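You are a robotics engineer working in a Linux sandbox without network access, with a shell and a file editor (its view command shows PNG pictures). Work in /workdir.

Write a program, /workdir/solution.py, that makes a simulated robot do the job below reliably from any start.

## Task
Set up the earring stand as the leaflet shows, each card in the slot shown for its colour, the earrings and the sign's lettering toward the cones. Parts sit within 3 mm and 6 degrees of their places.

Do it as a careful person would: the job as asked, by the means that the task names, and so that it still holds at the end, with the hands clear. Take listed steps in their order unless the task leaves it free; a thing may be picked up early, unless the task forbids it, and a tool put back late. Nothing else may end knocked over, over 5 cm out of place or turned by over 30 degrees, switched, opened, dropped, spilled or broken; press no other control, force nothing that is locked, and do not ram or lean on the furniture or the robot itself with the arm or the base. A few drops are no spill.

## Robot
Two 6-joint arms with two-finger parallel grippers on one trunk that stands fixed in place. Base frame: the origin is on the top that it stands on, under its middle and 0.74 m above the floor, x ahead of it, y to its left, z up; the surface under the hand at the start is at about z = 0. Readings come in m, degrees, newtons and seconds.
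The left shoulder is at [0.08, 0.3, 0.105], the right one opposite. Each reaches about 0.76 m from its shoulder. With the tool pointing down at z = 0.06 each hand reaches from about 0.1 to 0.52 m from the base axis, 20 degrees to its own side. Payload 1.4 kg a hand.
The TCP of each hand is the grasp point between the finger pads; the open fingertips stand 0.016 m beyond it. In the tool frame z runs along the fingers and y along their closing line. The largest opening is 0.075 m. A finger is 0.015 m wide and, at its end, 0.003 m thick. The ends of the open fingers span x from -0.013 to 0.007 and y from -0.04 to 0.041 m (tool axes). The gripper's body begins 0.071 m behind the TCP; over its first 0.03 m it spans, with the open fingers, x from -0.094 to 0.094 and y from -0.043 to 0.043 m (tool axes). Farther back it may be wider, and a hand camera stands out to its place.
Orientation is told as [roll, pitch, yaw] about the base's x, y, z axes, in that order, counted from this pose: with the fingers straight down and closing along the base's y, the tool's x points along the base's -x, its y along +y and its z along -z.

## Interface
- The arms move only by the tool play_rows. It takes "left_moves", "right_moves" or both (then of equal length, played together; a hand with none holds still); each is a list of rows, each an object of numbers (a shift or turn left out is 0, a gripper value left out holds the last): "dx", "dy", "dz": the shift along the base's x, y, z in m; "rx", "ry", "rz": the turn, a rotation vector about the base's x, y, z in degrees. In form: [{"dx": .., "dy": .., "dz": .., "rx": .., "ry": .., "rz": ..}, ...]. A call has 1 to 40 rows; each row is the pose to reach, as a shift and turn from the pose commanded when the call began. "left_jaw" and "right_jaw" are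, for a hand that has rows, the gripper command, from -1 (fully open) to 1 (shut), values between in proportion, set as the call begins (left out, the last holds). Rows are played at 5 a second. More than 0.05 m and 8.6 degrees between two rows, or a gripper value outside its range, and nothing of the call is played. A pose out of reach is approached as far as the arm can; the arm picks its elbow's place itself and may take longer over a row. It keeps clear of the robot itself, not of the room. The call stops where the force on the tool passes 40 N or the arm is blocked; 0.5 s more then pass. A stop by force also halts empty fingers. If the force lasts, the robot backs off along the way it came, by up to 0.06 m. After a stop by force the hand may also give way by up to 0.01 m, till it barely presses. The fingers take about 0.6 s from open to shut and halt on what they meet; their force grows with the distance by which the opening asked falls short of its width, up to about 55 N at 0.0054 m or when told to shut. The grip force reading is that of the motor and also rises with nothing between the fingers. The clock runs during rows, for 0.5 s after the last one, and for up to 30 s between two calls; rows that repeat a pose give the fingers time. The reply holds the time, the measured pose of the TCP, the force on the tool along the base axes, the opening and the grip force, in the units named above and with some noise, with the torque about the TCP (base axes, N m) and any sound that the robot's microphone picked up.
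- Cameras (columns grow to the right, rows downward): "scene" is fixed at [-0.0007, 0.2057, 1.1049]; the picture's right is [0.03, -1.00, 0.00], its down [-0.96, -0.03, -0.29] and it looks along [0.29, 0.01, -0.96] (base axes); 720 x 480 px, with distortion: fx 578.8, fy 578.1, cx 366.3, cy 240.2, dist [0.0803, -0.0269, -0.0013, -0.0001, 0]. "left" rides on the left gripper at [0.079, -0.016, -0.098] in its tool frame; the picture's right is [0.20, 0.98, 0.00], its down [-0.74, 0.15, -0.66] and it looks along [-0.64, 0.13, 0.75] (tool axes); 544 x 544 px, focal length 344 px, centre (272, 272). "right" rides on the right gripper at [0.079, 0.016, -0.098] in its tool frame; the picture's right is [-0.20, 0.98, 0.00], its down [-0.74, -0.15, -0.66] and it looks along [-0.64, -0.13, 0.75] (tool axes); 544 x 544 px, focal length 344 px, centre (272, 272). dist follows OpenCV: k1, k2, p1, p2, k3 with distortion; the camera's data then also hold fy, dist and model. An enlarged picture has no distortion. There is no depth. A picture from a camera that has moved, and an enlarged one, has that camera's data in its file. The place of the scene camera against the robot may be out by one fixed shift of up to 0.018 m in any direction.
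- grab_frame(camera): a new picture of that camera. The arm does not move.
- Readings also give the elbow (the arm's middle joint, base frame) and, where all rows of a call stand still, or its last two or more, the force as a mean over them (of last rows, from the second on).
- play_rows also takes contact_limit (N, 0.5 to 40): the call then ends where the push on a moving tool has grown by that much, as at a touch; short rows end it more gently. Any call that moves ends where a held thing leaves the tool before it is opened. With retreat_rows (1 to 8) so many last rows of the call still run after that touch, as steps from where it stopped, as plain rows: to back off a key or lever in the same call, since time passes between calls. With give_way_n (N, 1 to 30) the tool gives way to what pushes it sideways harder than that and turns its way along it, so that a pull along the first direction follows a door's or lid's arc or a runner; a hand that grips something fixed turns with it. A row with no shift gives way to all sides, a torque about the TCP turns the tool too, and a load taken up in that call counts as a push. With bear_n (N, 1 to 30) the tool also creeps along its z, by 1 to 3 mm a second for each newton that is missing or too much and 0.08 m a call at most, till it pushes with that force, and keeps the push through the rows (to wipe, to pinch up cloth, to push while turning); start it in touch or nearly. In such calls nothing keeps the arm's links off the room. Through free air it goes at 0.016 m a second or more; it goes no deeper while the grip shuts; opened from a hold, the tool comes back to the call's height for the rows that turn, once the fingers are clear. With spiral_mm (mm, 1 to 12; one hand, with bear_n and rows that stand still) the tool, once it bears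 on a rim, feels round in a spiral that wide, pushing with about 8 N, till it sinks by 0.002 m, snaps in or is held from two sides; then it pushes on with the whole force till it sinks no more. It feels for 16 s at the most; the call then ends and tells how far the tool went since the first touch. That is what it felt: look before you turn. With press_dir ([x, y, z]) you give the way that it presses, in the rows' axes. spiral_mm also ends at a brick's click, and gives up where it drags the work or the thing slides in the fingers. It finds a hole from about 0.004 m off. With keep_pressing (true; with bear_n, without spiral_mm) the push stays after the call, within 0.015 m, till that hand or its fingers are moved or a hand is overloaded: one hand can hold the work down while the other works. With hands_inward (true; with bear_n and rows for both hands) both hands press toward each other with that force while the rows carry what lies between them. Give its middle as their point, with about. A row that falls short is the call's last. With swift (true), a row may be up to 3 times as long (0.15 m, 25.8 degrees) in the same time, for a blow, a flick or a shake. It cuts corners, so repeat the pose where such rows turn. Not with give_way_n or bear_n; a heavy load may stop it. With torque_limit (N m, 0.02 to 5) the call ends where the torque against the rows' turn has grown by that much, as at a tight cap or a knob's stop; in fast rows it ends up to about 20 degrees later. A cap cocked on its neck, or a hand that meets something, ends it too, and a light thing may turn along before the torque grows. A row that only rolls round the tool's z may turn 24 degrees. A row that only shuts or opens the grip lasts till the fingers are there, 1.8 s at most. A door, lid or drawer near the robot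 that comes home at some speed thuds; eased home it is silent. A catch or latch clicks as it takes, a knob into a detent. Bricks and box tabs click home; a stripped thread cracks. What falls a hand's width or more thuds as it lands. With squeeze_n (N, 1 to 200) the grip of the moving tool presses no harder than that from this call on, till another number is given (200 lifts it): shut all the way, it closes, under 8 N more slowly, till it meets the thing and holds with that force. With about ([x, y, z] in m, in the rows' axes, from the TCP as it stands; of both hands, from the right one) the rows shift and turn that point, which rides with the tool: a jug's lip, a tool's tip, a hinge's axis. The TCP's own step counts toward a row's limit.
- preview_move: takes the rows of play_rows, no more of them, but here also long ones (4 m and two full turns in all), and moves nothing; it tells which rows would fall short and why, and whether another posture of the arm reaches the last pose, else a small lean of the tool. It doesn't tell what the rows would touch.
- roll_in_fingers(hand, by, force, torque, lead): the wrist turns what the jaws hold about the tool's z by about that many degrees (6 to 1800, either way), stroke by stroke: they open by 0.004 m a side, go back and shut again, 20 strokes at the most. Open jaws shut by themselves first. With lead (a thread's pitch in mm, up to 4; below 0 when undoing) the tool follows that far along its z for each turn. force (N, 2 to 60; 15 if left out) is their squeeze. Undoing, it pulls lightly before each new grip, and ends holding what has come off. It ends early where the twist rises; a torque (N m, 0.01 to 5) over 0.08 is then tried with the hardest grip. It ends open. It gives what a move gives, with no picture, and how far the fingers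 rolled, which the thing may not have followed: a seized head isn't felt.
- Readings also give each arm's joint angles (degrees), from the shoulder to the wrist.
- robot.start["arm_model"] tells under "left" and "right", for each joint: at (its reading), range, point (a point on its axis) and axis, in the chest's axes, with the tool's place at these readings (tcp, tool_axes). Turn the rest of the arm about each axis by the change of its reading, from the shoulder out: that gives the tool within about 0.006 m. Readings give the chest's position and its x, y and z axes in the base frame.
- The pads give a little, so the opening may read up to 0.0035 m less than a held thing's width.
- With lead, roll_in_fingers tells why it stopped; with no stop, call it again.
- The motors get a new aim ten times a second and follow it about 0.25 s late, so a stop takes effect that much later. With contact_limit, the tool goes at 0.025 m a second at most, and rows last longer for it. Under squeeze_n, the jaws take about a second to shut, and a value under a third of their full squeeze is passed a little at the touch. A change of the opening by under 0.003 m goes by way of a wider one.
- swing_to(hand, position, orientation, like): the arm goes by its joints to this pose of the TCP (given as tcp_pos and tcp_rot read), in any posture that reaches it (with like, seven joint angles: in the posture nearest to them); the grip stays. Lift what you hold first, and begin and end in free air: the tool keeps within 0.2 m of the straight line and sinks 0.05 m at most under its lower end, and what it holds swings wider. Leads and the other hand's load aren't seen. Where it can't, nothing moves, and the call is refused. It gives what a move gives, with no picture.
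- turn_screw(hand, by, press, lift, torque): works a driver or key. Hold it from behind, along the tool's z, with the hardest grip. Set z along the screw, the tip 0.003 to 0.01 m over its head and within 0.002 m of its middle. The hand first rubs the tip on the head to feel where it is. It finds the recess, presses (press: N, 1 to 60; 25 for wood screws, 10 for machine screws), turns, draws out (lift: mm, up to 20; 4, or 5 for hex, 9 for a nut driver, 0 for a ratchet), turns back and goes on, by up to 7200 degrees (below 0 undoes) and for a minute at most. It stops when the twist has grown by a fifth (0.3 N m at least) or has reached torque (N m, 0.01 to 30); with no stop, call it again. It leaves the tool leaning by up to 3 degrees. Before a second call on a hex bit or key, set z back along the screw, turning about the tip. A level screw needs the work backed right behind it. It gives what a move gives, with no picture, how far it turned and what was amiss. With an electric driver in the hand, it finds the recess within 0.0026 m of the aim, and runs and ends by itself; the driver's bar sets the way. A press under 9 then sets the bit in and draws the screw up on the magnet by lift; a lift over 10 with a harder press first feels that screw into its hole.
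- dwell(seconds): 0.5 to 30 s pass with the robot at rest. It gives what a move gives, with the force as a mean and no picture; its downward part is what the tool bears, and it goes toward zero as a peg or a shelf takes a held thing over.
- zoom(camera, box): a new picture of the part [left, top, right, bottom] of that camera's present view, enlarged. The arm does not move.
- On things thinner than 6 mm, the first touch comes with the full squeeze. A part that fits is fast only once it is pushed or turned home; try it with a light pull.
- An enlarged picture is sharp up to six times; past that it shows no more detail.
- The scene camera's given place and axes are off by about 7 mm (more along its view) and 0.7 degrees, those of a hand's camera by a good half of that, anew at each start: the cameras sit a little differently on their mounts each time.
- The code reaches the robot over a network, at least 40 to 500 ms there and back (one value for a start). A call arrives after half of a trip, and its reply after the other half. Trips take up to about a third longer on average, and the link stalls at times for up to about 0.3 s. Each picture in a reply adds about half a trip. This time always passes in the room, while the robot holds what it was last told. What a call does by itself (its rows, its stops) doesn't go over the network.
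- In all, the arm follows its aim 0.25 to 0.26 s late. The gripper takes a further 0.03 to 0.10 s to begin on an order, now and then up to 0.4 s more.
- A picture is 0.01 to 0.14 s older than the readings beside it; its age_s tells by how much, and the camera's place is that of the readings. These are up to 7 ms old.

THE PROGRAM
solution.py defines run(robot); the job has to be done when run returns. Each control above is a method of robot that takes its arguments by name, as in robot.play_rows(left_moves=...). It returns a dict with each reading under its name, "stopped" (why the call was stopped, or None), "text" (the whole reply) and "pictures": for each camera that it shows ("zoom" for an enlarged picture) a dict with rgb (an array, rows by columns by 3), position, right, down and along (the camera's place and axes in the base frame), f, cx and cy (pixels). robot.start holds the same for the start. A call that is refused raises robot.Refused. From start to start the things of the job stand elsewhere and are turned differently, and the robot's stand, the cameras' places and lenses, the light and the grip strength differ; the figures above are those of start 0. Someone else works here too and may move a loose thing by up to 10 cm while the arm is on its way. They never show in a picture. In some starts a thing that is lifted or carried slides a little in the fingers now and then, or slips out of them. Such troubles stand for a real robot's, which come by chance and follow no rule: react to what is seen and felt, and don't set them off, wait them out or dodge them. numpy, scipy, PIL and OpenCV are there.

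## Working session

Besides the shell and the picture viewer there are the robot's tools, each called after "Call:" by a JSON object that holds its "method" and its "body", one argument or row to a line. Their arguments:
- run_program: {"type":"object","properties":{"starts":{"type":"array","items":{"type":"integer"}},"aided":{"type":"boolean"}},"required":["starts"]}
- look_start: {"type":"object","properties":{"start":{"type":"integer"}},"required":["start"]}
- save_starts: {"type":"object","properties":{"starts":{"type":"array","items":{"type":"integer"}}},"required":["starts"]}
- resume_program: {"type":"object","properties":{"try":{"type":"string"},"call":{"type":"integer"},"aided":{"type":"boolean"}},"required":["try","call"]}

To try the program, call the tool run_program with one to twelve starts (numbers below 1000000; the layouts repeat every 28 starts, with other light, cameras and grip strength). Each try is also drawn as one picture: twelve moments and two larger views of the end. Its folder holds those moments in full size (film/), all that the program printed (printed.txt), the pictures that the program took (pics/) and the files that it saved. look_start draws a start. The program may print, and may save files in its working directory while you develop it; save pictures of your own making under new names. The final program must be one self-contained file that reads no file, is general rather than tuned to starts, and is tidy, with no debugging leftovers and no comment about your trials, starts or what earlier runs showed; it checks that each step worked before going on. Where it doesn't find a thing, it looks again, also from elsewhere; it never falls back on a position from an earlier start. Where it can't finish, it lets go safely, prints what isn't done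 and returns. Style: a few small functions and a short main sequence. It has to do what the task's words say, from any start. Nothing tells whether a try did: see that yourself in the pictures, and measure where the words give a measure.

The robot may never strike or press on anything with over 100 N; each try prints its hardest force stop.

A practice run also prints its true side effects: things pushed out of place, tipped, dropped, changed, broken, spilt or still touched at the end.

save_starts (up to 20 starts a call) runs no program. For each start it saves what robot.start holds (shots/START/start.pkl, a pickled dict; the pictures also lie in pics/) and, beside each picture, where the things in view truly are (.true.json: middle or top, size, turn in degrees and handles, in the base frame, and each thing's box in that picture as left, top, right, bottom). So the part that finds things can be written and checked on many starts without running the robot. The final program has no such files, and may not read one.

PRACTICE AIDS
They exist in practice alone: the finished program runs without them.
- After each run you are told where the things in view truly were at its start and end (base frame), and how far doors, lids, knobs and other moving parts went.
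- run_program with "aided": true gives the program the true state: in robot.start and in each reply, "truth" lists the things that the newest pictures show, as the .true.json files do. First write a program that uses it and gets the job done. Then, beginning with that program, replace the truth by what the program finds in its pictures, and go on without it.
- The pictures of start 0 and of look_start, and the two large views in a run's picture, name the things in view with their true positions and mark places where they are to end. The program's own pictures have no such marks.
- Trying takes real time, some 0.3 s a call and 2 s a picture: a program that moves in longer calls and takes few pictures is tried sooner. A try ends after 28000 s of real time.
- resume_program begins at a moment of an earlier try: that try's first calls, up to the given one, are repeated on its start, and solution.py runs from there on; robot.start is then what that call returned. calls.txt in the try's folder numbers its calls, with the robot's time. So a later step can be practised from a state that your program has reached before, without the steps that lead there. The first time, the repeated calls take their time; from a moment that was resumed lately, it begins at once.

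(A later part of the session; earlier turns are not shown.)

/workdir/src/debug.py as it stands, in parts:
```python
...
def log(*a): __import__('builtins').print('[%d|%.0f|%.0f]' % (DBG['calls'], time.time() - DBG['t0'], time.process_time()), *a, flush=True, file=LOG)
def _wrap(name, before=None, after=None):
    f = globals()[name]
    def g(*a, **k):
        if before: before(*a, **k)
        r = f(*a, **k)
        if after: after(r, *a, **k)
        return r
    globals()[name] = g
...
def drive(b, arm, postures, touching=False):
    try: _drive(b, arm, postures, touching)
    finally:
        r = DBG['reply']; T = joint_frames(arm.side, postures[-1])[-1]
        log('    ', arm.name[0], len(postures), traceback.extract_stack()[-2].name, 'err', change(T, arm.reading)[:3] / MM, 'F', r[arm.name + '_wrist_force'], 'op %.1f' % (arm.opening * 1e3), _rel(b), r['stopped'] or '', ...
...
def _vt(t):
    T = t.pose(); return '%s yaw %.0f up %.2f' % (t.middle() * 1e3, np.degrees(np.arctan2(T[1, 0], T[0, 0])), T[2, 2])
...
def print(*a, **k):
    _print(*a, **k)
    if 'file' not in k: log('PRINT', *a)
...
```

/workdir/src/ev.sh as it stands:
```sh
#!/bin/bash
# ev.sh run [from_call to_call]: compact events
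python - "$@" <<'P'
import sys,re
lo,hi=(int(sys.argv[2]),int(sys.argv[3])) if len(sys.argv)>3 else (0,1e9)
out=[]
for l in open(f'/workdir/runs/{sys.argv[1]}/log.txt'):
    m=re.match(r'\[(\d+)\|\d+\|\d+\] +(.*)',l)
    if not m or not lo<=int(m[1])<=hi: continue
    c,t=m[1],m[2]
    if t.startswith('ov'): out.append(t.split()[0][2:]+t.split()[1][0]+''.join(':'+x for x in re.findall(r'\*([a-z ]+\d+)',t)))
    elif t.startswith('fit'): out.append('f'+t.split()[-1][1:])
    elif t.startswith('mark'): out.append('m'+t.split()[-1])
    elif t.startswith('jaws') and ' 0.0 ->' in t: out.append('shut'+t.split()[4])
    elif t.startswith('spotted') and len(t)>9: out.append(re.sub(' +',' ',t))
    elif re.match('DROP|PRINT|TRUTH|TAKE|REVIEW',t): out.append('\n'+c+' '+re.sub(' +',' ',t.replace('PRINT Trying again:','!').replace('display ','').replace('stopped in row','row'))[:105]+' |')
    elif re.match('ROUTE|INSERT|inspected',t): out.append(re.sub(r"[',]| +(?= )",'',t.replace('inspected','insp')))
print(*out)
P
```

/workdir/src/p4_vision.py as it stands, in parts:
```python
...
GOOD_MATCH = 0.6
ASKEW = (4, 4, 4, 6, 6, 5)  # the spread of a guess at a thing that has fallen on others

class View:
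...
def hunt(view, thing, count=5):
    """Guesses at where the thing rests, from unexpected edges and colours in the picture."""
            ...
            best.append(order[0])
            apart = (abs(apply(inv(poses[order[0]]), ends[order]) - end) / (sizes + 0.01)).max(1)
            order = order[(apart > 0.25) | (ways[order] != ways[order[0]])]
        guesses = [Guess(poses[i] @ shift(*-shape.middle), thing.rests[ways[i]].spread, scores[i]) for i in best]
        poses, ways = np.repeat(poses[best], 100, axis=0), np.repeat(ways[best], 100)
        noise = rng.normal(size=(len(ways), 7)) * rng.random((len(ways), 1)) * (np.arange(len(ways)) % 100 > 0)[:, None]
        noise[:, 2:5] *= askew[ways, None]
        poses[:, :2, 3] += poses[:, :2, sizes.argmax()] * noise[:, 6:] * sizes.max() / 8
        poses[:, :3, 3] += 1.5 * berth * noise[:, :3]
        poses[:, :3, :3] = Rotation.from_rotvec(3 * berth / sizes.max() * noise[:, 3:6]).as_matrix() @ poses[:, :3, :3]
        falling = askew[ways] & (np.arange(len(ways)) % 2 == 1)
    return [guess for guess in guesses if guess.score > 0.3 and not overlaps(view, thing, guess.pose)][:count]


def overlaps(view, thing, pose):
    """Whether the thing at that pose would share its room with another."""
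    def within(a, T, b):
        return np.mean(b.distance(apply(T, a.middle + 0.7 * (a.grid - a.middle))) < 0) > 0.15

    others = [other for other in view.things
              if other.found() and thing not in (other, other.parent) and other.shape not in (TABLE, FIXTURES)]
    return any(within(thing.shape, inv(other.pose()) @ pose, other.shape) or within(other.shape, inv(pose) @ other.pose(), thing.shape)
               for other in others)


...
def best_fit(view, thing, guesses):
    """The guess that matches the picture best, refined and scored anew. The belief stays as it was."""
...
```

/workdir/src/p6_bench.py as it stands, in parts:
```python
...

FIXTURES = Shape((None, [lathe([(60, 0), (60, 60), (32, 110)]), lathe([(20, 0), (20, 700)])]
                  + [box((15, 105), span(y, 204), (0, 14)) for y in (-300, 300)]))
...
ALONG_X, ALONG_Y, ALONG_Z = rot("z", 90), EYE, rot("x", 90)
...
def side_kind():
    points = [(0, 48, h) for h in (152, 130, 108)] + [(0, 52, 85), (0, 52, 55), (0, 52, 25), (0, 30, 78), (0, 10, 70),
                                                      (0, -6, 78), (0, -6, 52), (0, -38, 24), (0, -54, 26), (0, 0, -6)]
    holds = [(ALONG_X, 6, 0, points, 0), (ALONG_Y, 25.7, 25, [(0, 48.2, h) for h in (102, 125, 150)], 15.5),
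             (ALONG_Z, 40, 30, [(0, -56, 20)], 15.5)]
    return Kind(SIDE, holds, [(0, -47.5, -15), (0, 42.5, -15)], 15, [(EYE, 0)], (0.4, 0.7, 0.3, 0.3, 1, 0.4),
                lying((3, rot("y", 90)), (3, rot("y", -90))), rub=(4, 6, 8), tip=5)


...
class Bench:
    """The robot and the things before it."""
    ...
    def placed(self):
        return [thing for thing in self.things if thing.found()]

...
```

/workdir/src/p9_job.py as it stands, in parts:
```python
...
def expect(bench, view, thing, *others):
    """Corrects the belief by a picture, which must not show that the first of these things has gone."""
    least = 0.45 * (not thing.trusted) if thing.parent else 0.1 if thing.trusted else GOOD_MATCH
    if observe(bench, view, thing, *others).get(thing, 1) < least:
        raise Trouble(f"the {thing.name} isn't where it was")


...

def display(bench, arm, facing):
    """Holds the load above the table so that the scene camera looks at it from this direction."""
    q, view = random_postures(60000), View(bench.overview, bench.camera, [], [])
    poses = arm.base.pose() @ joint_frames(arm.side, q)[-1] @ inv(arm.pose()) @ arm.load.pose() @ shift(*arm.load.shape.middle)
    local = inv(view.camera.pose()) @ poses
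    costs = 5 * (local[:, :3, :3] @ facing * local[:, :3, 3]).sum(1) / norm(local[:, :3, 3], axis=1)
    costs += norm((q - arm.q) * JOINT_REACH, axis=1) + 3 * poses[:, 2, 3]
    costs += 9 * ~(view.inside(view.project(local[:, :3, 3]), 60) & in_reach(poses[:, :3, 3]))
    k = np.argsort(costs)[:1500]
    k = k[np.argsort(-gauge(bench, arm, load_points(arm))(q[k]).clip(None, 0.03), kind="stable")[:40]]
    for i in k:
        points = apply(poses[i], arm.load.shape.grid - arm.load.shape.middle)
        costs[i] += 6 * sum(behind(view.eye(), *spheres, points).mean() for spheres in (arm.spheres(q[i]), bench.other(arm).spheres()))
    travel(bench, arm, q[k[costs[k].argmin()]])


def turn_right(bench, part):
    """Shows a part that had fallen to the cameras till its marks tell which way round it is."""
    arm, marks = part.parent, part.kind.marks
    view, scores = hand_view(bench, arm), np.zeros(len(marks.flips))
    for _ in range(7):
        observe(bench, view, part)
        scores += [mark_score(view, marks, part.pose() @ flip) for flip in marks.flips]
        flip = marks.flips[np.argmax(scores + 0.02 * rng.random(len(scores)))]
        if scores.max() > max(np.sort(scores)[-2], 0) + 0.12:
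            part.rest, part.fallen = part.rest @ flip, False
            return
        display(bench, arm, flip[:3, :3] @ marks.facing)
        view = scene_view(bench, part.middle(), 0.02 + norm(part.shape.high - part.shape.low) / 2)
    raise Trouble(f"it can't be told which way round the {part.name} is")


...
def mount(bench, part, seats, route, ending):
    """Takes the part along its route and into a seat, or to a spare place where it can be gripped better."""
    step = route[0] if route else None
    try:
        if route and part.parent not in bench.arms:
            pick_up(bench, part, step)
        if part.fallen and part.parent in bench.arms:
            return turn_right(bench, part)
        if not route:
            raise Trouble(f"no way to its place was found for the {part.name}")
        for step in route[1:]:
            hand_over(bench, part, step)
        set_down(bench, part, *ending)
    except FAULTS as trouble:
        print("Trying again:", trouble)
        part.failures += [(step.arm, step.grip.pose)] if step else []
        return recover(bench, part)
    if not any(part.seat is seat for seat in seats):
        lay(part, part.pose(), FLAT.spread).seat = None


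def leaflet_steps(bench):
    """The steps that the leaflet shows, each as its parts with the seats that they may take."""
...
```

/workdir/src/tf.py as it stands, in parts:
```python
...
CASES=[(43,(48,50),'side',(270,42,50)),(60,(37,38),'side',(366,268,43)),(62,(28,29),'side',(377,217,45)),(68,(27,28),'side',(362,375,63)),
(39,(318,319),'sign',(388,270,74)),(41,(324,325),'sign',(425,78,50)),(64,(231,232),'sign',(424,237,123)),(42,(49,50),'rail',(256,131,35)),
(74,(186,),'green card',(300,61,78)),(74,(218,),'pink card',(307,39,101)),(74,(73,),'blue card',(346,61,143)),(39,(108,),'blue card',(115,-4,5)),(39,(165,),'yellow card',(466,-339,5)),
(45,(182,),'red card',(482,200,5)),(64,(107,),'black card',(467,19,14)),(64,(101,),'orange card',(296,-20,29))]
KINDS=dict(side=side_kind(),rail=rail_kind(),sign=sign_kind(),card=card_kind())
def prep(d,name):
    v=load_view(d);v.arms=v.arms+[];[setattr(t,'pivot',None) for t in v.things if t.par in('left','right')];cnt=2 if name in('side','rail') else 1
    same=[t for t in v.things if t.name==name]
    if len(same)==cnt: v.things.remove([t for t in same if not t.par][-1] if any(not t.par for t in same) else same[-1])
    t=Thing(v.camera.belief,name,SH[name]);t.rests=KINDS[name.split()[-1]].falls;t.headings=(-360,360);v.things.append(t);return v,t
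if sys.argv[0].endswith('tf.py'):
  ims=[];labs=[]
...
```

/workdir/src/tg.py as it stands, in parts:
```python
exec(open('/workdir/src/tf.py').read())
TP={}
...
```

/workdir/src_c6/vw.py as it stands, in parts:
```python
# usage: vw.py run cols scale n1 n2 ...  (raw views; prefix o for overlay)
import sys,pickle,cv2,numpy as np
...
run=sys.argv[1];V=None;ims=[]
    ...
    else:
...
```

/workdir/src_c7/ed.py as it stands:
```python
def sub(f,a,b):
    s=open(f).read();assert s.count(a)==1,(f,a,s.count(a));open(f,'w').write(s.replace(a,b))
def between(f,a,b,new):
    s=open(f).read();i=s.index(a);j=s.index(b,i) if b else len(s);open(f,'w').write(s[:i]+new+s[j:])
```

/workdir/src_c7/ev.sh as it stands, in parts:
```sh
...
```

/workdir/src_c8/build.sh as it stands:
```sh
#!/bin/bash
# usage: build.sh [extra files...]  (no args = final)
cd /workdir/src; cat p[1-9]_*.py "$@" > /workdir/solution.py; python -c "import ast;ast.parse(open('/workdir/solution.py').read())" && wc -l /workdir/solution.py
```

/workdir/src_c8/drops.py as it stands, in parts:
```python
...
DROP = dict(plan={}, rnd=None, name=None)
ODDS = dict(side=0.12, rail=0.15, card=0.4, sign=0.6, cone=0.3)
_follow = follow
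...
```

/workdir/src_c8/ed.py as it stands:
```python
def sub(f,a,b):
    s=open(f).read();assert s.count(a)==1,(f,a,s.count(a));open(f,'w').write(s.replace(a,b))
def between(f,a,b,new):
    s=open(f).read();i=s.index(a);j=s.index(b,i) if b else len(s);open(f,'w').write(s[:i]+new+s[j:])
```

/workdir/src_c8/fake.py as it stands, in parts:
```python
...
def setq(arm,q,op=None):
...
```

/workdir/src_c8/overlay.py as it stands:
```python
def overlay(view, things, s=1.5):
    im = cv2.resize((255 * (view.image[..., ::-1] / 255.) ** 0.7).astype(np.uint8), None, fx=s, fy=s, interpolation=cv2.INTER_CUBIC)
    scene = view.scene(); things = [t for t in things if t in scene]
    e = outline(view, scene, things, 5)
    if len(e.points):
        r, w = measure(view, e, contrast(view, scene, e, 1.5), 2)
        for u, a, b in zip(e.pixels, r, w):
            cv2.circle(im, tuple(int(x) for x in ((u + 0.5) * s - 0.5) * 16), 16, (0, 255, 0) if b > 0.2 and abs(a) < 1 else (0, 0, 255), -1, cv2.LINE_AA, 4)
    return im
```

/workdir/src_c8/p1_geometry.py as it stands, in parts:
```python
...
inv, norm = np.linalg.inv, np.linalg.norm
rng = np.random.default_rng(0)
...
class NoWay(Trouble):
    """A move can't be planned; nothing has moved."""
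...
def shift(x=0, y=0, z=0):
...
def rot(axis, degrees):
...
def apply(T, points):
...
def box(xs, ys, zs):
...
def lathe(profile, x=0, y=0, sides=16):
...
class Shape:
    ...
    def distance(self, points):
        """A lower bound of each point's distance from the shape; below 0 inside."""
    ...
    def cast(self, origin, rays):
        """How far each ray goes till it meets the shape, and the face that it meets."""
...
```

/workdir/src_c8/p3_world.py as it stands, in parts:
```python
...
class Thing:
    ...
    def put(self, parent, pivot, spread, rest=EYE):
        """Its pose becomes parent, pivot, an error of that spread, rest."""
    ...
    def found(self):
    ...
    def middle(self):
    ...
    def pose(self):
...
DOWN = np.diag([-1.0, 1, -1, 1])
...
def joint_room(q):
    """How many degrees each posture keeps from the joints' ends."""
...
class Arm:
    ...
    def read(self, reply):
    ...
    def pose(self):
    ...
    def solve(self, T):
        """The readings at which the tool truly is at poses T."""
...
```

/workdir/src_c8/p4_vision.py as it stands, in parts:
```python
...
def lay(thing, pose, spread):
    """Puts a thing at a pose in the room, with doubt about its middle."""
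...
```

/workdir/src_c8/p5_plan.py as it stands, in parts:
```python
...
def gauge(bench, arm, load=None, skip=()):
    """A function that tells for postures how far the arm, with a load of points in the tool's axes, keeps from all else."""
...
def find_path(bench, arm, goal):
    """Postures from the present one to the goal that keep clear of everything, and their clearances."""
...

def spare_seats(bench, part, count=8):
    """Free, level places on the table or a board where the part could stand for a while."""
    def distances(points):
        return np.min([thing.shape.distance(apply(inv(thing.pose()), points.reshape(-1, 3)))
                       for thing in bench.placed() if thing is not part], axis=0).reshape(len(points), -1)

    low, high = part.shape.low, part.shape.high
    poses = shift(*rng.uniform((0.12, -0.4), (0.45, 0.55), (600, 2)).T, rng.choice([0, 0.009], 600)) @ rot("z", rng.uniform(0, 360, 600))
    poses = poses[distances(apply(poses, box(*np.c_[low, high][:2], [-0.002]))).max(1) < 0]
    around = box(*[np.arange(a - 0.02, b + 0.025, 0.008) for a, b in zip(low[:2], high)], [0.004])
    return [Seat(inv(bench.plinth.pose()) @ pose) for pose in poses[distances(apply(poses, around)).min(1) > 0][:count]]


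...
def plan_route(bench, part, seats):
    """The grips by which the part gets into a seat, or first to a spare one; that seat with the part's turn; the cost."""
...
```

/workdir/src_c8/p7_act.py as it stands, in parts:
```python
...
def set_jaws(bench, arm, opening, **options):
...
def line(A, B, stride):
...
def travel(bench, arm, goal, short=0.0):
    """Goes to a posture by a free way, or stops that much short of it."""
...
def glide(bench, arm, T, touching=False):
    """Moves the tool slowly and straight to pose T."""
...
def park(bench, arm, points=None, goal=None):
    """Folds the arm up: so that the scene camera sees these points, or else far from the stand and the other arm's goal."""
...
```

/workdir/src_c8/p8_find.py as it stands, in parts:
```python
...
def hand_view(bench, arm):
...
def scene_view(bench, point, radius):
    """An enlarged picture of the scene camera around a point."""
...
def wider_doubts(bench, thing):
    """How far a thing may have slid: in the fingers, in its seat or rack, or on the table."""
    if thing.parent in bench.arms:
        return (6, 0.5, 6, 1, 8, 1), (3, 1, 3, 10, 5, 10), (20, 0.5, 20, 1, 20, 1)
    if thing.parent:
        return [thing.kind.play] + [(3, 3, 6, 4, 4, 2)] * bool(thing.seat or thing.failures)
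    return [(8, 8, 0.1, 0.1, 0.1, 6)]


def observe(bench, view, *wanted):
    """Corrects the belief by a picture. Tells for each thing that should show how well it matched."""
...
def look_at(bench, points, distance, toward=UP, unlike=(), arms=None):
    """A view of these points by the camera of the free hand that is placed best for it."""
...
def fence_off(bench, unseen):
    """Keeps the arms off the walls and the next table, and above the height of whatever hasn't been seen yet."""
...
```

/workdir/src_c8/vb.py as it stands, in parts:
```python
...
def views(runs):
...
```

View /workdir/v/a.png

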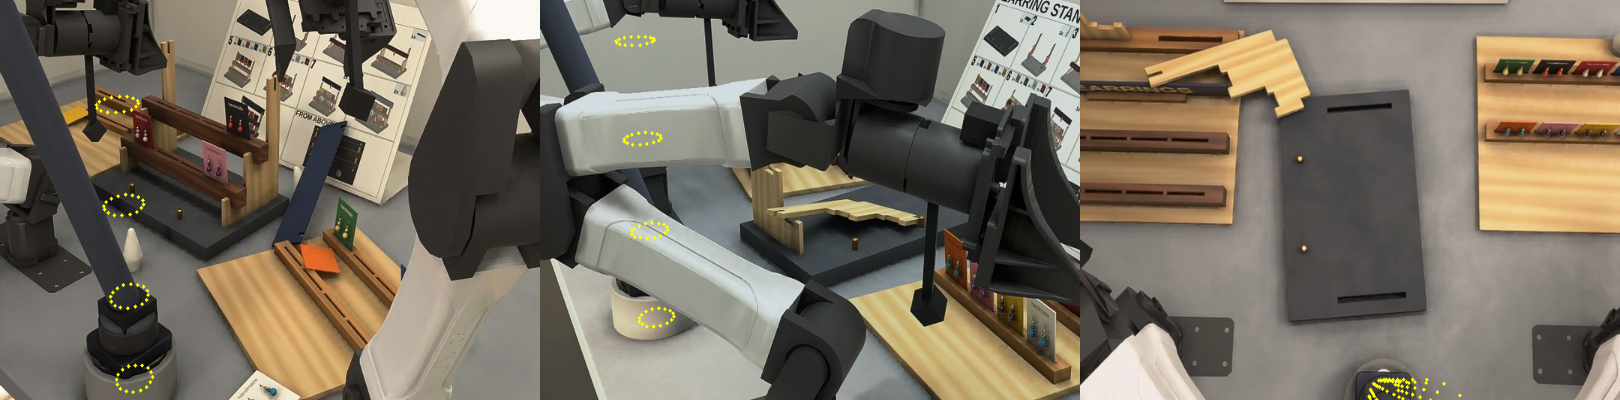

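```bash
cd /workdir/src; cat > /tmp/e6.py <<'E'
exec(open('ed.py').read())
sub('p6_bench.py','lathe([(20, 0), (20, 700)])]','np.vstack([lathe([(24, 100)]), lathe([(35, 700)], -240)])]')
sub('p4_vision.py','poses[:, :3, 3] += 1.5 * berth * noise[:, :3]','poses[:, :3, 3] += berth * noise[:, :3] * [1.5, 1.5, 0.5]')
sub('p4_vision.py','''    return any(within(thing.shape, inv(other.pose()) @ pose, other.shape) or within(other.shape, inv(pose) @ other.pose(), thing.shape)
               for other in others)''','''    return apply(pose, thing.shape.grid)[:, 2].mean() < -0.006 or any(
        within(thing.shape, inv(other.pose()) @ pose, other.shape) or within(other.shape, inv(pose) @ other.pose(), thing.shape)
        for other in others)''')
sub('p4_vision.py','would share its room with another.','would share its room with the table or another thing.')
sub('p8_find.py','''    return [(8, 8, 0.1, 0.1, 0.1, 6)]''','''    return [(8, 8, 0.1, 0.1, 0.1, 6)] + [(5, 5, 8, 8, 8, 4)] * any(rest.spread is ASKEW for rest in thing.rests)''')
E
python /tmp/e6.py; export OMP_NUM_THREADS=1; (python tf.py 5 6 7 1 3 > /tmp/tf.out 2>&1) & python tf.py 8 9 10 11 12 13 14 15; wait; cat /tmp/tf.out; cat t4.py; for s in 45 64 41 68; do ./ev.sh 019_start$s | grep -c "no way"; done
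```

```text
8 74 186 s green card 6.4s 13:1.76a 12:1.74 12:1.66a 11:1.66a 8:1.64a => 0.97 [-10.  -5.  -0.]
9 74 218 s pink card 6.6s 77:1.52 9:1.46a 24:1.46 77:1.45 15:1.40a => 0.99 [-2. -5. -6.]
10 74 73 s blue card 7.0s 101:0.63a 107:0.57a 93:0.54a 89:0.54a 93:0.50a => 0.00 False
11 39 108 s blue card 7.2s 13:2.18a 3:2.17a 4:2.17a 2:2.16 5:2.16a => 1.00 [-2.  0. -1.]
12 39 165 s yellow card 7.9s 5:2.38 5:2.38a 5:2.32a 5:2.31 5:2.30a => 0.99 [-1.  5.  1.]
13 45 182 s red card 8.5s 8:2.23 8:2.21a 10:2.18a 8:2.15a 9:2.14 => 1.00 [-5.  6. -1.]
14 64 107 s black card 9.2s 7:1.65a 4:1.64a 14:1.63 3:1.60a 4:1.60a => 1.00 [  6.  -6. -10.]
15 64 101 s orange card 9.5s 19:1.91 10:1.88a 6:1.88a 28:1.87a 6:1.85a => 0.95 [-3. -2. 27.]
5 41 324 s sign 5.5s  => 0.00 False
5 41 325 s sign 6.3s 29:0.76a 17:0.76a 38:0.75a 24:0.72a 15:0.70a => 0.88 [  6. -14. -11.]
6 64 231 s sign 6.9s 15:0.40a 9:0.36a 35:0.36a 31:0.35a 17:0.34a => 0.74 [ 7. -2. 11.]
6 64 232 s sign 6.5s 16:0.31a => 0.46 [-11.  -6.  11.]
7 42 49 s rail 7.5s 6:1.95 4:1.91a 7:1.91a 2:1.90a 9:1.89a => 0.90 [-5.  2. -2.]
7 42 50 s rail 8.6s 6:1.94a 7:1.92a 7:1.92a 7:1.91 8:1.89a => 0.59 [-6.  6.  1.]
1 60 37 s side 9.0s 16:1.62a 26:1.58 23:1.58a 12:1.57a 16:1.55a => 1.00 [13.  7. -6.]
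1 60 38 s side 9.4s 51:1.55 27:1.52 25:1.52a 15:1.50a 13:1.48a => 0.93 [12.  5. -2.]
3 68 27 s side 8.8s 4:0.55a 10:0.55a 4:0.53a 81:0.52a 16:0.51a => 0.78 [3. 3. 2.]
3 68 28 s side 9.6s 3:0.51a 8:0.48a 77:0.47a 4:0.46a 4:0.46a => 0.78 [ 4.  3. -0.]
# kinematic dry run of the whole job
exec(open('/workdir/src/sim.py').read())
import traceback
def log(*a): print(s,'%.0f'%(time.time()-t0),R.rows,R.calls,*a,flush=True)
def align(v,things,*a,**k): return {t:1 for t in things}
_t=take
def take(b,p,a,g): R.width=g.width;_t(b,p,a,g)
_f=find_path
def find_path(b,arm,goal):
    t=time.time()
    try: return _f(b,arm,goal)
    except Trouble: pickle.dump((b.belief,b.things,b.arms,b.fence,arm,goal),open('/tmp/fail%d.pkl'%s,'wb'));log('  FAIL path',[x.name for x in traceback.extract_stack()[-5:-2]],arm.name,arm.load and arm.load.name,why(b,arm,arm.q),'|',why(b,arm,goal),goal);raise
    finally:
        if time.time()-t>5: log('  slow %.0f'%(time.time()-t),arm.name,arm.load and arm.load.name,gauge(b,arm,load_points(arm))(np.array([arm.q,goal]))*1e3,traceback.extract_stack()[-3].name)
_p=plan_route
def plan_route(b,p,se):
    t=time.time();r=_p(b,p,se);OUT.append('%s:%s%.0f'%(p.name[:3],''.join(x.arm.name[0] for x in r[0] or [])+'@'*bool(r[1] and not any(r[1][0] is x for x in se)),r[2]));return r
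def survey(b):
    fence_off(b,250)
    for a in b.arms: wake(b,a)
    from_truth(b,R.start['truth'])
    b.cones=[c for c in b.cones if c.found()]
for _n in ("side","rail","card","sign","cone"): globals()[_n+"_kind"]=(lambda k:lambda:k)(globals()[_n+"_kind"]())
for s in map(int,sys.argv[1:]):
    t0=time.time();R=Fake(s);OUT=[]
    try: run(R)
    except Exception: print(traceback.format_exc())
    log(*OUT)
2
6
6
6
```

```bash
cd /workdir/src; cat > /tmp/e7.py <<'E'
exec(open('ed.py').read())
sub('p4_vision.py','ASKEW = (4, 4, 4, 6, 6, 5)','ASKEW = (4, 4, 10, 8, 8, 5)')
sub('p5_plan.py','''def spare_seats(bench, part, count=8):
    """Free, level places on the table or a board where the part could stand for a while."""
    def distances(points):
        return np.min([thing.shape.distance(apply(inv(thing.pose()), points.reshape(-1, 3)))
                       for thing in bench.placed() if thing is not part], axis=0).reshape(len(points), -1)

''','''def distances(bench, points, *skip):
    """How far each point is from the nearest thing."""
    return np.min([thing.shape.distance(apply(inv(thing.pose()), points.reshape(-1, 3)))
                   for thing in bench.placed() if thing not in skip], axis=0).reshape(points.shape[:-1])


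def plan_slides(bench, part):
    """Level shifts that nothing bars, and their costs: it is good to end in the open and in easy reach."""
    points = apply(part.pose(), rng.choice(part.shape.grid, 60))
    moves = apply(rot("z", np.arange(0, 360, 15)), box(np.arange(0, 0.085, 0.01), [0], [0]))
    gaps = distances(bench, points + moves[..., None, :] + [0, 0, 0.004], part).min(2)
    moves = moves[:, 2:][np.logical_and.accumulate(gaps > min(0, gaps[0, 0]) - 0.001, axis=1)[:, 2:]]
    room = distances(bench, points + moves[:, None] + [0, 0, 0.02], part, bench.table).min(1).clip(0, 0.08)
    reach = norm(abs(part.middle() + moves)[:, :2] - [0.06, 0.3], axis=1)
    return moves, 2 * (abs(reach - 0.3) - 0.07).clip(0, None) - room - 0.2 * norm(moves, axis=1) + 0.02 * rng.random(len(moves))


def plan_drag(bench, part, arm, count=30000):
    """A pose in which the shut fingers touch the top of a part, a shift by which they can draw it, and the cost."""
    moves, costs = plan_slides(bench, part)
    eye, back = part.middle() + [0, 0, 50], inv(part.pose())
    rays = apply(part.pose(), part.shape.middle + 0.85 * (rng.choice(part.shape.grid, count) - part.shape.middle)) - eye
    tops = eye + part.shape.cast(apply(back, eye[None])[0], rays @ back[:3, :3].T)[0].clip(0, 2)[:, None] * rays
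    heading, slant, roll = rng.uniform(0, (360, 80, 360), (count, 3)).T
    poses = shift(*tops.T) @ rot("z", heading) @ rot("y", slant) @ rot("z", roll) @ DOWN @ shift(z=-0.017)
    which = rng.integers(len(moves), size=count)
    moves, costs = moves[which], costs[which] + slant / 2000
    q = arm.solve(np.array([shift(*(share * moves + [0, 0, 0.007]).T) @ poses for share in (0, 0.5, 1)]))
    k = np.flatnonzero(joint_room(q).min(0) > 4)[:3000]
    for postures, skip in zip(q, ([], [part], [part])):
        k = k[gauge(bench, arm, skip=[*skip, bench.other(arm)])(postures[k], 0) > 0.003] if len(k) else k
    return min(((costs[i], arm, poses[i], moves[i]) for i in k), key=lambda plan: plan[0], default=(np.inf,) * 4)


def spare_seats(bench, part, count=8):
    """Free, level places on the table or a board where the part could stand for a while."""
''')
sub('p5_plan.py','distances(apply(poses, box(*np.c_[low, high][:2], [-0.002])))','distances(bench, apply(poses, box(*np.c_[low, high][:2], [-0.003])), part)')
sub('p5_plan.py','distances(apply(poses, around))','distances(bench, apply(poses, around), part)')
sub('p9_job.py','''def display(bench''','''def drag(bench, part):
    """Sets a shut hand on a part that can't be gripped where it lies, and draws it toward open ground."""
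    cost, arm, pose, move = min((plan_drag(bench, part, arm) for arm in bench.arms), key=lambda plan: plan[0])
    if cost == np.inf:
        raise NoWay(f"the {part.name} can't be reached")
    park(bench, bench.other(arm), goal=arm.solve(pose))
    set_jaws(bench, arm, 0)
    touch = inv(part.pose()) @ pose
    travel(bench, arm, arm.solve(shift(z=0.008) @ pose))
    expect(bench, hand_view(bench, arm), part)
    pressed = shift(z=-0.012) @ part.pose() @ touch
    drive(bench, arm, arm.solve(np.array(line(arm.pose(), pressed, 0.004) + line(pressed, shift(*move) @ pressed, 0.004))), touching=True)
    glide(bench, arm, shift(z=0.015) @ arm.pose(), touching=True)
    part.last, part.pivot = part.middle() + move, None


def display(bench''')
sub('p9_job.py','''        if not route:
            raise''','''        if not route and part.found() and not part.parent:
            drag(bench, part)
        if not route:
            raise''')
E
python /tmp/e7.py; cat sim.py truth.py
```

```text
exec(open('/workdir/src/fake.py').read())
class Fake:
    class Refused(Exception): pass
    def __init__(s,n):
        s.start=dict(R0(n).start);s.start['truth']=truth_of(n);s.r={k:v for k,v in s.start.items() if k!='pictures'};s.r['stopped']=None;s.r['text']='';s.rows=0;s.calls=0
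        s.T={}
        for h in ('left','right'):
            a,b,c=s.r[h+'_tcp_rot'];s.T[h]=shift(*s.r[h+'_tcp_pos'])@rot('z',c)@rot('y',b)@rot('x',a)@DOWN
    def play_rows(s,**k):
        s.calls+=1
        for h in s.T:
            if h+'_moves' in k:
                R=np.array([[r[c] for c in ('dx','dy','dz','rx','ry','rz')] for r in k[h+'_moves']]);s.rows+=len(R)
                P=np.array([s.T[h]]+[changed(s.T[h],r*[1,1,1,RAD,RAD,RAD]) for r in R]);d=change(P[:-1],P[1:])
                assert len(R)<=40 and norm(d[:,:3],axis=1).max()<.05 and norm(d[:,3:],axis=1).max()<8.6*RAD,(len(R),d)
                s.T[h]=P[-1];s.r[h+'_tcp_pos']=P[-1][:3,3];s.r[h+'_tcp_rot']=Rotation.from_matrix((P[-1]@DOWN)[:3,:3]).as_euler('xyz',True)
                if h+'_jaw' in k: s.r[h+'_opening']=(1-k[h+'_jaw'])/2*.075 if k[h+'_jaw']<1 else s.width
        return s.r
    def grab_frame(s,camera): return dict(pictures={camera:s.start['pictures'][camera]})
    def zoom(s,camera,box): return dict(pictures={'zoom':s.start['pictures'][camera]})

def why(b,arm,q,op=None,skip=()):
    allt=b.placed()+[b.other(arm),b.fence];own=gauge(b,arm,load_points(arm),allt)(q[None],op)[0]
    r={t.name:gauge(b,arm,load_points(arm),[u for u in allt if u is not t])(q[None],op)[0] for t in allt if t not in skip}
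    return ('own %.0f '%(own*1e3))*int(own<.03)+' '.join('%s %.0f'%(n,g*1e3) for n,g in r.items() if g<min(own,.02))
def from_truth(b, T, k=1):
    fl = lambda c, a, z=0: shift(c[0], c[1], z) @ rot('z', a)
    by = lambda n: [x for x in T if x['name'] == n]
    F = np.array((1, 1, .1, .05, .05, .7))
    p = by('slate plinth')[0]; b.plinth.put(None, fl(p['centre'], p['yaw']), F)
    g = by('earring sign')[0]; b.part_board.put(None, fl(g['centre'], g['yaw']) @ shift(0, -0.039), F)
    g = by('green display card')[0]; CB = fl(g['centre'], g['yaw']) @ shift(0.084, -0.069); b.card_board.put(None, CB, F)
    b.leaflet.put(None, fl(CB[:2, 3] + [0.174, 0.289], -91), (10, 10, .1, .1, .1, 3))
    for t, x in zip(b.sides, (-.075, .069)): t.put(b.part_board, shift(x, .109, .027) @ rot('z', 90), (.5, 2.5, .4, .3, 1.5, .5))
    b.sign.put(b.part_board, shift(0, .039, .009), (1.5, .7, .3, 2, .2, .5))
    for i, c in enumerate('orange pink yellow white green black red blue'.split()):
        b.cards[c].put(b.card_board, shift(CARD_X[i % 4] * MM, -.005 + .08 * (i // 4), .012), (1, 1, .3, 4, .3, 1))
    for t, x in zip(b.rails, by('slotted rail')):
        X = shift(*x['centre']) @ rot('z', x['yaw']) @ shift(z=-.013)
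        t.put(None, X, (1, 1, 1, 1 + x['tilt'], .3 + x['tilt'] / 3, .7))
    for t, x in zip(b.cones, by('ring cone')):
        if x['tilt'] < 30: t.put(None, fl(x['centre'], 0, x['centre'][2] - .027), (1, 1, .5, .1, .1, 0))
        else: t.put(None, fl(x['centre'], (x['yaw'] % 180)) @ shift(y=.026) @ CONE_RESTS[1].pose, (2, 2, 2, 10, 10, 0))
    for t in (b.plinth, b.part_board, b.card_board): t.eyes = [np.zeros(3), np.ones(3)]
    fence_off(b, 0)
```

```bash
cd /workdir/src; cat > th.py <<'E'
# dry run: drag until a route exists. th.py indices
exec(open('/workdir/src/tf.py').read().replace("endswith('tf.py')","endswith('no')"))
CASES+=[('020_start41',(None,),'rail',(693,592,13))]
for _n in ("side","rail","card","sign"): globals()[_n+"_kind"]=(lambda k:lambda:k)(KINDS[_n])
for i in map(int,sys.argv[1:]):
    s,ns,name,c=CASES[i];V={d['n']:d for d in pickle.load(open(f'/workdir/runs/{s if i==16 else "019_start%d"%s}/views.pkl','rb'))}
    if i==16: d=V[max(V)];pose=shift(.693,.592)@rot('z',-80)
    else: d=V[ns[-1]];v,t=prep(d,name);pose=best_fit(v,t,hunt(v,t)).pose
    b=Bench(R0(0));steps=leaflet_steps(b)
    for t in b.things: t.pivot=None
    rows=list(d['things']);same=[r for r in rows if r[0]==name]
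    if len(same)==(2 if name in('side','rail') else 1): rows=[r for r in rows if r is not ([x for x in same if not x[2]] or same)[-1]]
    for n,P,par in rows:
        t=next((t for t in b.things if t.name==n and t.pivot is None),None)
        if t and par not in('left','right'): t.put(None,P,np.zeros(6))
    fence_off(b,0);part=next(t for t in b.things if t.name==name and t.pivot is None);lay(part,pose,ASKEW)
    for a in b.arms: setq(a,[0,-70,150,20,0,0])
    free=lambda se:all(norm(t.pose()[:3,3]-(b.plinth.pose()@se.pose)[:3,3])>.01 for t in b.placed() if t.kind)
    seats=next([x for x in se if free(x)] for st in steps for p,se in st if p is part and any(map(free,se)));out=[]
    for k in range(4):
        r=plan_route(b,part,seats)
        if r[0]: out.append('route %s %.0f w%.0f'%(''.join(x.arm.name[0] for x in r[0]),r[2],r[0][0].grip.width*1e3));break
        t0=time.time()
        try: cost,arm,P,mv=min((plan_drag(b,part,a) for a in b.arms),key=lambda p:p[0])
        except ValueError: out.append('no slides');break
        if cost==np.inf: out.append('no drag');break
        try: find_path(b,arm,arm.solve(shift(z=.008)@P));ok=''
        except Trouble as e: ok=str(e)
        out.append('drag %s %s slant %.0f %.1fs %s'%(arm.name[0],(mv*1e3).round(),np.degrees(np.arccos(-P[2,2])),time.time()-t0,ok));lay(part,shift(*mv)@part.pose(),ASKEW)
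    print(i,name,c,out,flush=True)
E
export OMP_NUM_THREADS=1; python th.py 0 1 2 3 4 5 6 7 > /tmp/th.out 2>&1 & python th.py 8 9 11 12 13 14 15 16; wait; cat /tmp/th.out
```

```text
8 green card (300, 61, 78) ['route rl 36 w48']
9 pink card (307, 39, 101) ['route lr 13 w48']
11 blue card (115, -4, 5) ['route lr 16 w48']
12 yellow card (466, -339, 5) ['route rl 12 w48']
13 red card (482, 200, 5) ['route lrl 21 w48']
14 black card (467, 19, 14) ['drag r [-40.  69.   0.] slant 51 4.9s the goal is blocked', 'route lrl 20 w48']
15 orange card (296, -20, 29) ['route rl 34 w48']
16 rail (693, 592, 13) ['drag l [-80.   0.   0.] slant 46 3.2s ', 'drag l [-69. -40.   0.] slant 33 2.9s ', 'route l 18 w27']
0 side (270, 42, 50) ['route lr 33 w26']
1 side (366, 268, 43) ['route l 4 w6']
2 side (377, 217, 45) ['route l 30 w26']
3 side (362, 375, 63) ['route l 4 w6']
4 sign (388, 270, 74) ['route lr 11 w48']
5 sign (425, 78, 50) ['route lr 13 w48']
Traceback (most recent call last):
  File "/workdir/src/th.py", line 16, in <module>
    fence_off(b,0);part=next(t for t in b.things if t.name==name and t.pivot is None);lay(part,pose,ASKEW)
                                                                                      ~~~^^^^^^^^^^^^^^^^^
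  File "/workdir/src/p4_vision.py", line 386, in lay
    pivot = shift(*apply(pose, thing.shape.middle[None])[0])
                   ~~~~~^^^^^^^^^^^^^^^^^^^^^^^^^^^^^^^^
  File "/workdir/src/p1_geometry.py", line 79, in apply
    return points @ np.swapaxes(T[..., :3, :3], -1, -2) + T[..., None, :3, 3]
                                ~^^^^^^^^^^^^^
TypeError: 'NoneType' object is not subscriptable
```

```bash
cd /workdir/src; python - <<'E'
exec(open('ed.py').read())
sub('p6_bench.py','''(ALONG_Y, 25.7, 25, [(0, 48.2, h) for h in (102, 125, 150)], 15.5),
             (ALONG_Z, 40, 30, [(0, -56, 20)], 15.5)]''','''(ALONG_Z, 40, 30, [(0, -56, 20)], 15.5),
             *[(ALONG_Y, 25.7, cost, box([0], [48.2], (102, 125, 150)), back) for back, cost in ((7, 15), (15.5, 25))]]''')
E
./ev.sh 019_start39 | grep -n -i "orange" | cut -c1-420
```

```text
36:273 TRUTH blue card [0.333, -0.209, 0.015] -90.0 105 [0.002, 0.027] | 92r:blue12 insp blue card False [ 360. -192.7 43.7] yaw -90 up 1.00 93s f.00 spotted blue card [ 336. -208.1 14.2] yaw 89 up 0.17 94r:blue100:leaf100 ROUTE orange card [right] 3.6 
37:278 TAKE orange card right at [-22. 0. 57.] z [-0.7 0. -0.7] x [ 0.7 -0. -0.7] | 95r:oran66 shut0.4 96r:oran95 INSERT orange card 
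38:287 DROP orange card at [256.1 158.3 206.2] 81 95 | shut0.0 
40:294 TRUTH orange card [0.288, 0.136, 0.025] 179.0 101 [0.015, 0.036] | 98s f.95 spotted orange card [289.4 139.2 26.3] yaw 179 up 0.15 99r:oran86:leaf79 ROUTE black card [right] 5.3 
48:377 PRINT SKIPPED blue card | ROUTE yellow card [right left] 35.5 ROUTE orange card [left] 7.2 
49:377 TAKE orange card left at [-0. -9.5 61.5] z [ 0. 0.9 -0.5] x [-0. -0.5 -0.9] | 134l:oran75 135l:oran73 shut47.3 136l:oran98 137l:oran100 m-0.16 m0.00 m0.19 m0.00 ROUTE orange card [left right] 12.4 
50:387 TAKE orange card right at [ 0. 7.8 47.8] z [-0. -0.7 -0.7] x [ 0. 0.7 -0.7] | 138r:oran85 shut47.0 INSERT orange card 139r:oran100 140s:plin89 141r:oran100 142s:plin93 143r:oran100 144r:oran99 ROUTE yellow card [right left] 35.6 ROUTE black card [left right left] 16.9 
```

```bash
cd /workdir/src; for r in $(ls ../runs | grep -E '^0(19|20)'); do ./ev.sh $r | grep -oE "[0-9]+[slr]:[a-z]+[0-9]+( m-?[0-9.]+){4}" | sed 's/ m0.00//g; s/0\./\./g' | tr '\n' '|' | sed "s/^/${r#*start}: /"; done; python vw.py 019_start39 3 0.8 136 137 138
```

```text
39: 63l:rail99 m-.14|64s:rail88 m.60|106r:blue91|137l:oran100 m-.16 m.19|158r:yell99|159s:yell96 m-.20 m-.20|160s:yell100|161s:yell100|162s:yell100|163s:yell97|243r:whit92 m.26 m-.31|300r:gree100|301s:gree100 m-.18 m-.17|302s:gree99 m.80 m.23|41: 290r:whit97|291s:whit52|42: 66l:rail98 m-.17|69l:rail98 m-.20|72l:rail99 m-.20|75l:rail99 m-.20|78l:rail94 m-.21|81l:rail93 m-.17|45: 69l:rail98 m-.08|70s:rail43 m-.08|71s:rail94 m.62|121l:yell98 m.44 m-.32|133r:blac96|135s:blac98 m-.14 m-.15|136s:blac100|137s:blac100|138s:blac100|139s:blac100|142r:blac96|143s:blac96 m-.15 m-.16|145s:blac97|146s:blac97|147s:blac100|148s:blac97|151r:blac99|152s:blac97 m-.15 m-.15|153s:blac100|155s:blac100|156s:blac100|157s:blac100|160r:blac99|161s:blac92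 m-.15 m-.15|162s:blac97|163s:blac96|164s:blac100|165s:blac100|166s:blac100|169r:blac98|170s:blac96 m.68 m.11|51: 122r:blac89|123s:blac0|124s:blac93|125s:blac96 m.03 m.71|136l:yell95 m.58 m-.19|64: 60l:rail98|67l:rail97|68s:rail98 m-.14|69s:rail83 m-.18|72l:rail99|73s:rail99 m-.13|74s:rail95 m-.13|75s:rail86 m-.11|76s:rail99 m.65|113r:blue100|114s:blue100 m.75 m.09|134r:oran82 m.54 m-.24|198r:pink91 m.60 m.05|211r:whit95 m.44 m-.33|219r:whit85|220s:whit100 m-.15 m-.15|221s:whit99 m.07 m.66|66: 139r:pink100|140s:pink84 m.80 m.34|74: 161r:oran93 m.08 m.61|249r:whit98 m-.40 m-.01|250s:whit100 m.74 m.05|99: 76l:rail93 m-.08|77s:rail81 m-.19|78s:rail93 m.60|124r:blue100 m-.25 m-.17|133r:blue94|134s:blue100 m-.11 m-.14|135s:blue100 m.81 m.36|
```

View /workdir/v/a.png

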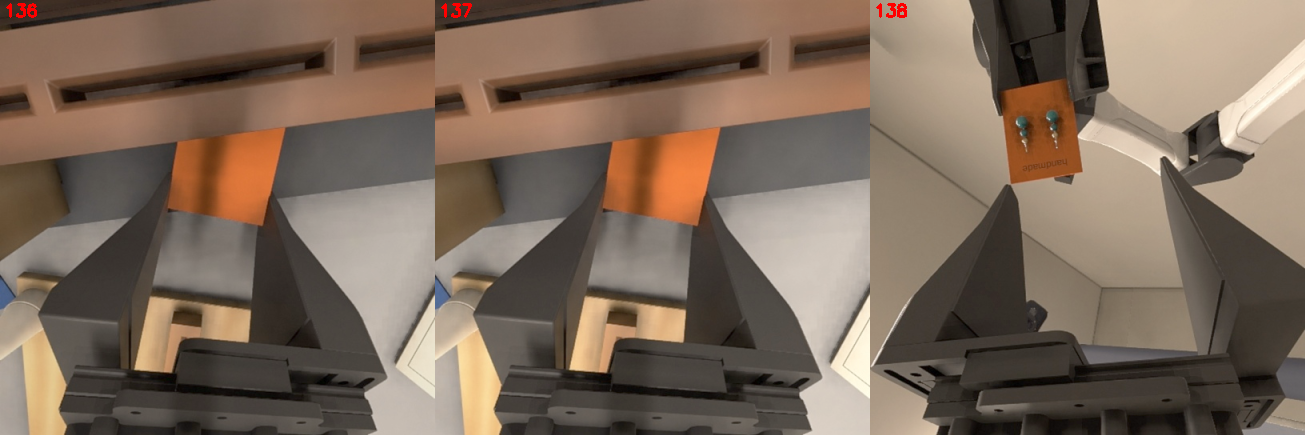

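```bash
cd /workdir/src; python - <<'E'
exec(open('ed.py').read())
sub('p9_job.py','''    for _ in range(7):
        observe(bench, view, part)''','''    for count in range(7):
        observe(bench, view, part)''')
sub('p9_job.py','max(np.sort(scores)[-2], 0) + 0.12:','max(np.sort(scores)[-2] + 0.15, 0.32):')
sub('p9_job.py','''        display(bench, arm, flip[:3, :3] @ marks.facing)
        view = scene_view(bench, part.middle(), 0.02 + norm(part.shape.high - part.shape.low) / 2)
''','''        facing, radius = flip[:3, :3] @ marks.facing, 0.02 + norm(part.shape.high - part.shape.low) / 2
        if count % 3 == 2:
            view = look_at(bench, apply(part.pose(), part.shape.corners), 0.12 + radius, 2 * part.pose()[:3, :3] @ facing)
        else:
            park(bench, bench.other(arm))
            display(bench, arm, facing)
            view = scene_view(bench, part.middle(), radius)
''')
sub('drops.py','side=0.12, rail=0.15, card=0.4, sign=0.6, cone=0.3','side=0.25, rail=0.15, card=0.17, sign=0.55, cone=0.2')
open('drops.py','a').write('''_mount = mount
def mount(b, part, seats, route, ending):
    if part.found() and not part.parent and DROP['name'] == part.name and not getattr(part, 'dragged', 0):
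        part.dragged = 1
        if DROP['rnd'].random() < 0.4 and part.name != 'cone': route = None; log('PRINT FORCED DRAG')
    return _mount(b, part, seats, route, ending)
''')
open('debug.py','a').write('''_wrap('drag', before=lambda b, p: log('PRINT DRAG', p.name, _vt(p)), after=lambda r, b, p: log('PRINT DRAGGED to', p.last * 1e3))
''')
E
export OMP_NUM_THREADS=1; python t4.py 13 17 > /tmp/a.out 2>&1 & python t4.py 2 23; wait; cat /tmp/a.out; ./build.sh overlay.py debug.py drops.py
```

```text
2 29 392 39   slow 17 right None [12.91 40.  ] park
The stand is set up.
2 169 3542 341 sid:l18 sid:l3 sid:lrl13 rai:l3 rai:l3 yel:rlr18 blu:rlr18 ora:rlrl20 bla:rlr18 ora:rlrl20 red:r5 whi:rlr17 gre:lrl20 pin:r8 gre:lrl20 sig:lrl15 con:rl12 con:r3 con:rl13
Trying again: no way to its place was found for the cone
Traceback (most recent call last):
  File "/workdir/src/p9_job.py", line 300, in mount
    raise Trouble(f"no way to its place was found for the {part.name}")
Trouble: no way to its place was found for the cone

During handling of the above exception, another exception occurred:

Traceback (most recent call last):
  File "/workdir/src/t4.py", line 26, in <module>
    try: run(R)
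         ~~~^^^
  File "/workdir/src/p9_job.py", line 386, in run
    carry_out(bench, step)
    ~~~~~~~~~^^^^^^^^^^^^^
  File "/workdir/src/p9_job.py", line 338, in carry_out
    mount(bench, *choose(bench, open_options(bench, step)))
    ~~~~~^^^^^^^^^^^^^^^^^^^^^^^^^^^^^^^^^^^^^^^^^^^^^^^^^^
  File "/workdir/src/p9_job.py", line 307, in mount
    return recover(bench, part)
  File "/workdir/src/p9_job.py", line 275, in recover
    relocate(bench, part)
    ~~~~~~~~^^^^^^^^^^^^^
  File "/workdir/src/p9_job.py", line 256, in relocate
    search(bench, [thing], thing.last, 0.1, 0.17 + 0.4 * norm(thing.shape.high - thing.shape.low))
                           ^^^^^^^^^^
AttributeError: 'Thing' object has no attribute 'last'

23 103 3407 345 sid:lrl28 sid:l0 sid:l3 rai:l3 rai:l4 yel:rlrl23 blu:rlrl21 ora:lrl14 bla:rlrl20 bla:rlrl23 red:lrl20 whi:rlrl21 gre:lrl17 pin:l7 gre:lrl17 sig:l1 con:r@13 con:l3
13 65 401 42   FAIL path ['carry_out', 'mount', 'hand_over'] left rail leaflet 12 |  [-40.19 -40.16 144.59 -41.03 -32.19  90.81]
13 65 401 42   slow 47 left rail [11.65 40.  ] hand_over
Trying again: no free way was found
The stand is set up.
13 132 2078 219 sid:l18 sid:l1 sid:l1 rai:lr31 rai:l2 rai:lrl35 rai:l@13 rai:l3 yel:rl16 blu:r3 ora:l5 bla:r5 red:l5 whi:l2 gre:r3 pin:r1 sig:lr9 con:l3 con:l3
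The stand is set up.
17 116 3052 313 sid:lrl29 sid:l0 sid:l3 rai:l3 rai:l3 yel:lrl14 blu:rlrl21 ora:lrl16 bla:rlrl20 bla:rlrl23 red:l10 whi:lrl18 gre:lrl17 pin:l8 gre:lrl19 sig:l1 con:rlrl29 con:l3 con:r@16 con:l3
2304 /workdir/solution.py
```

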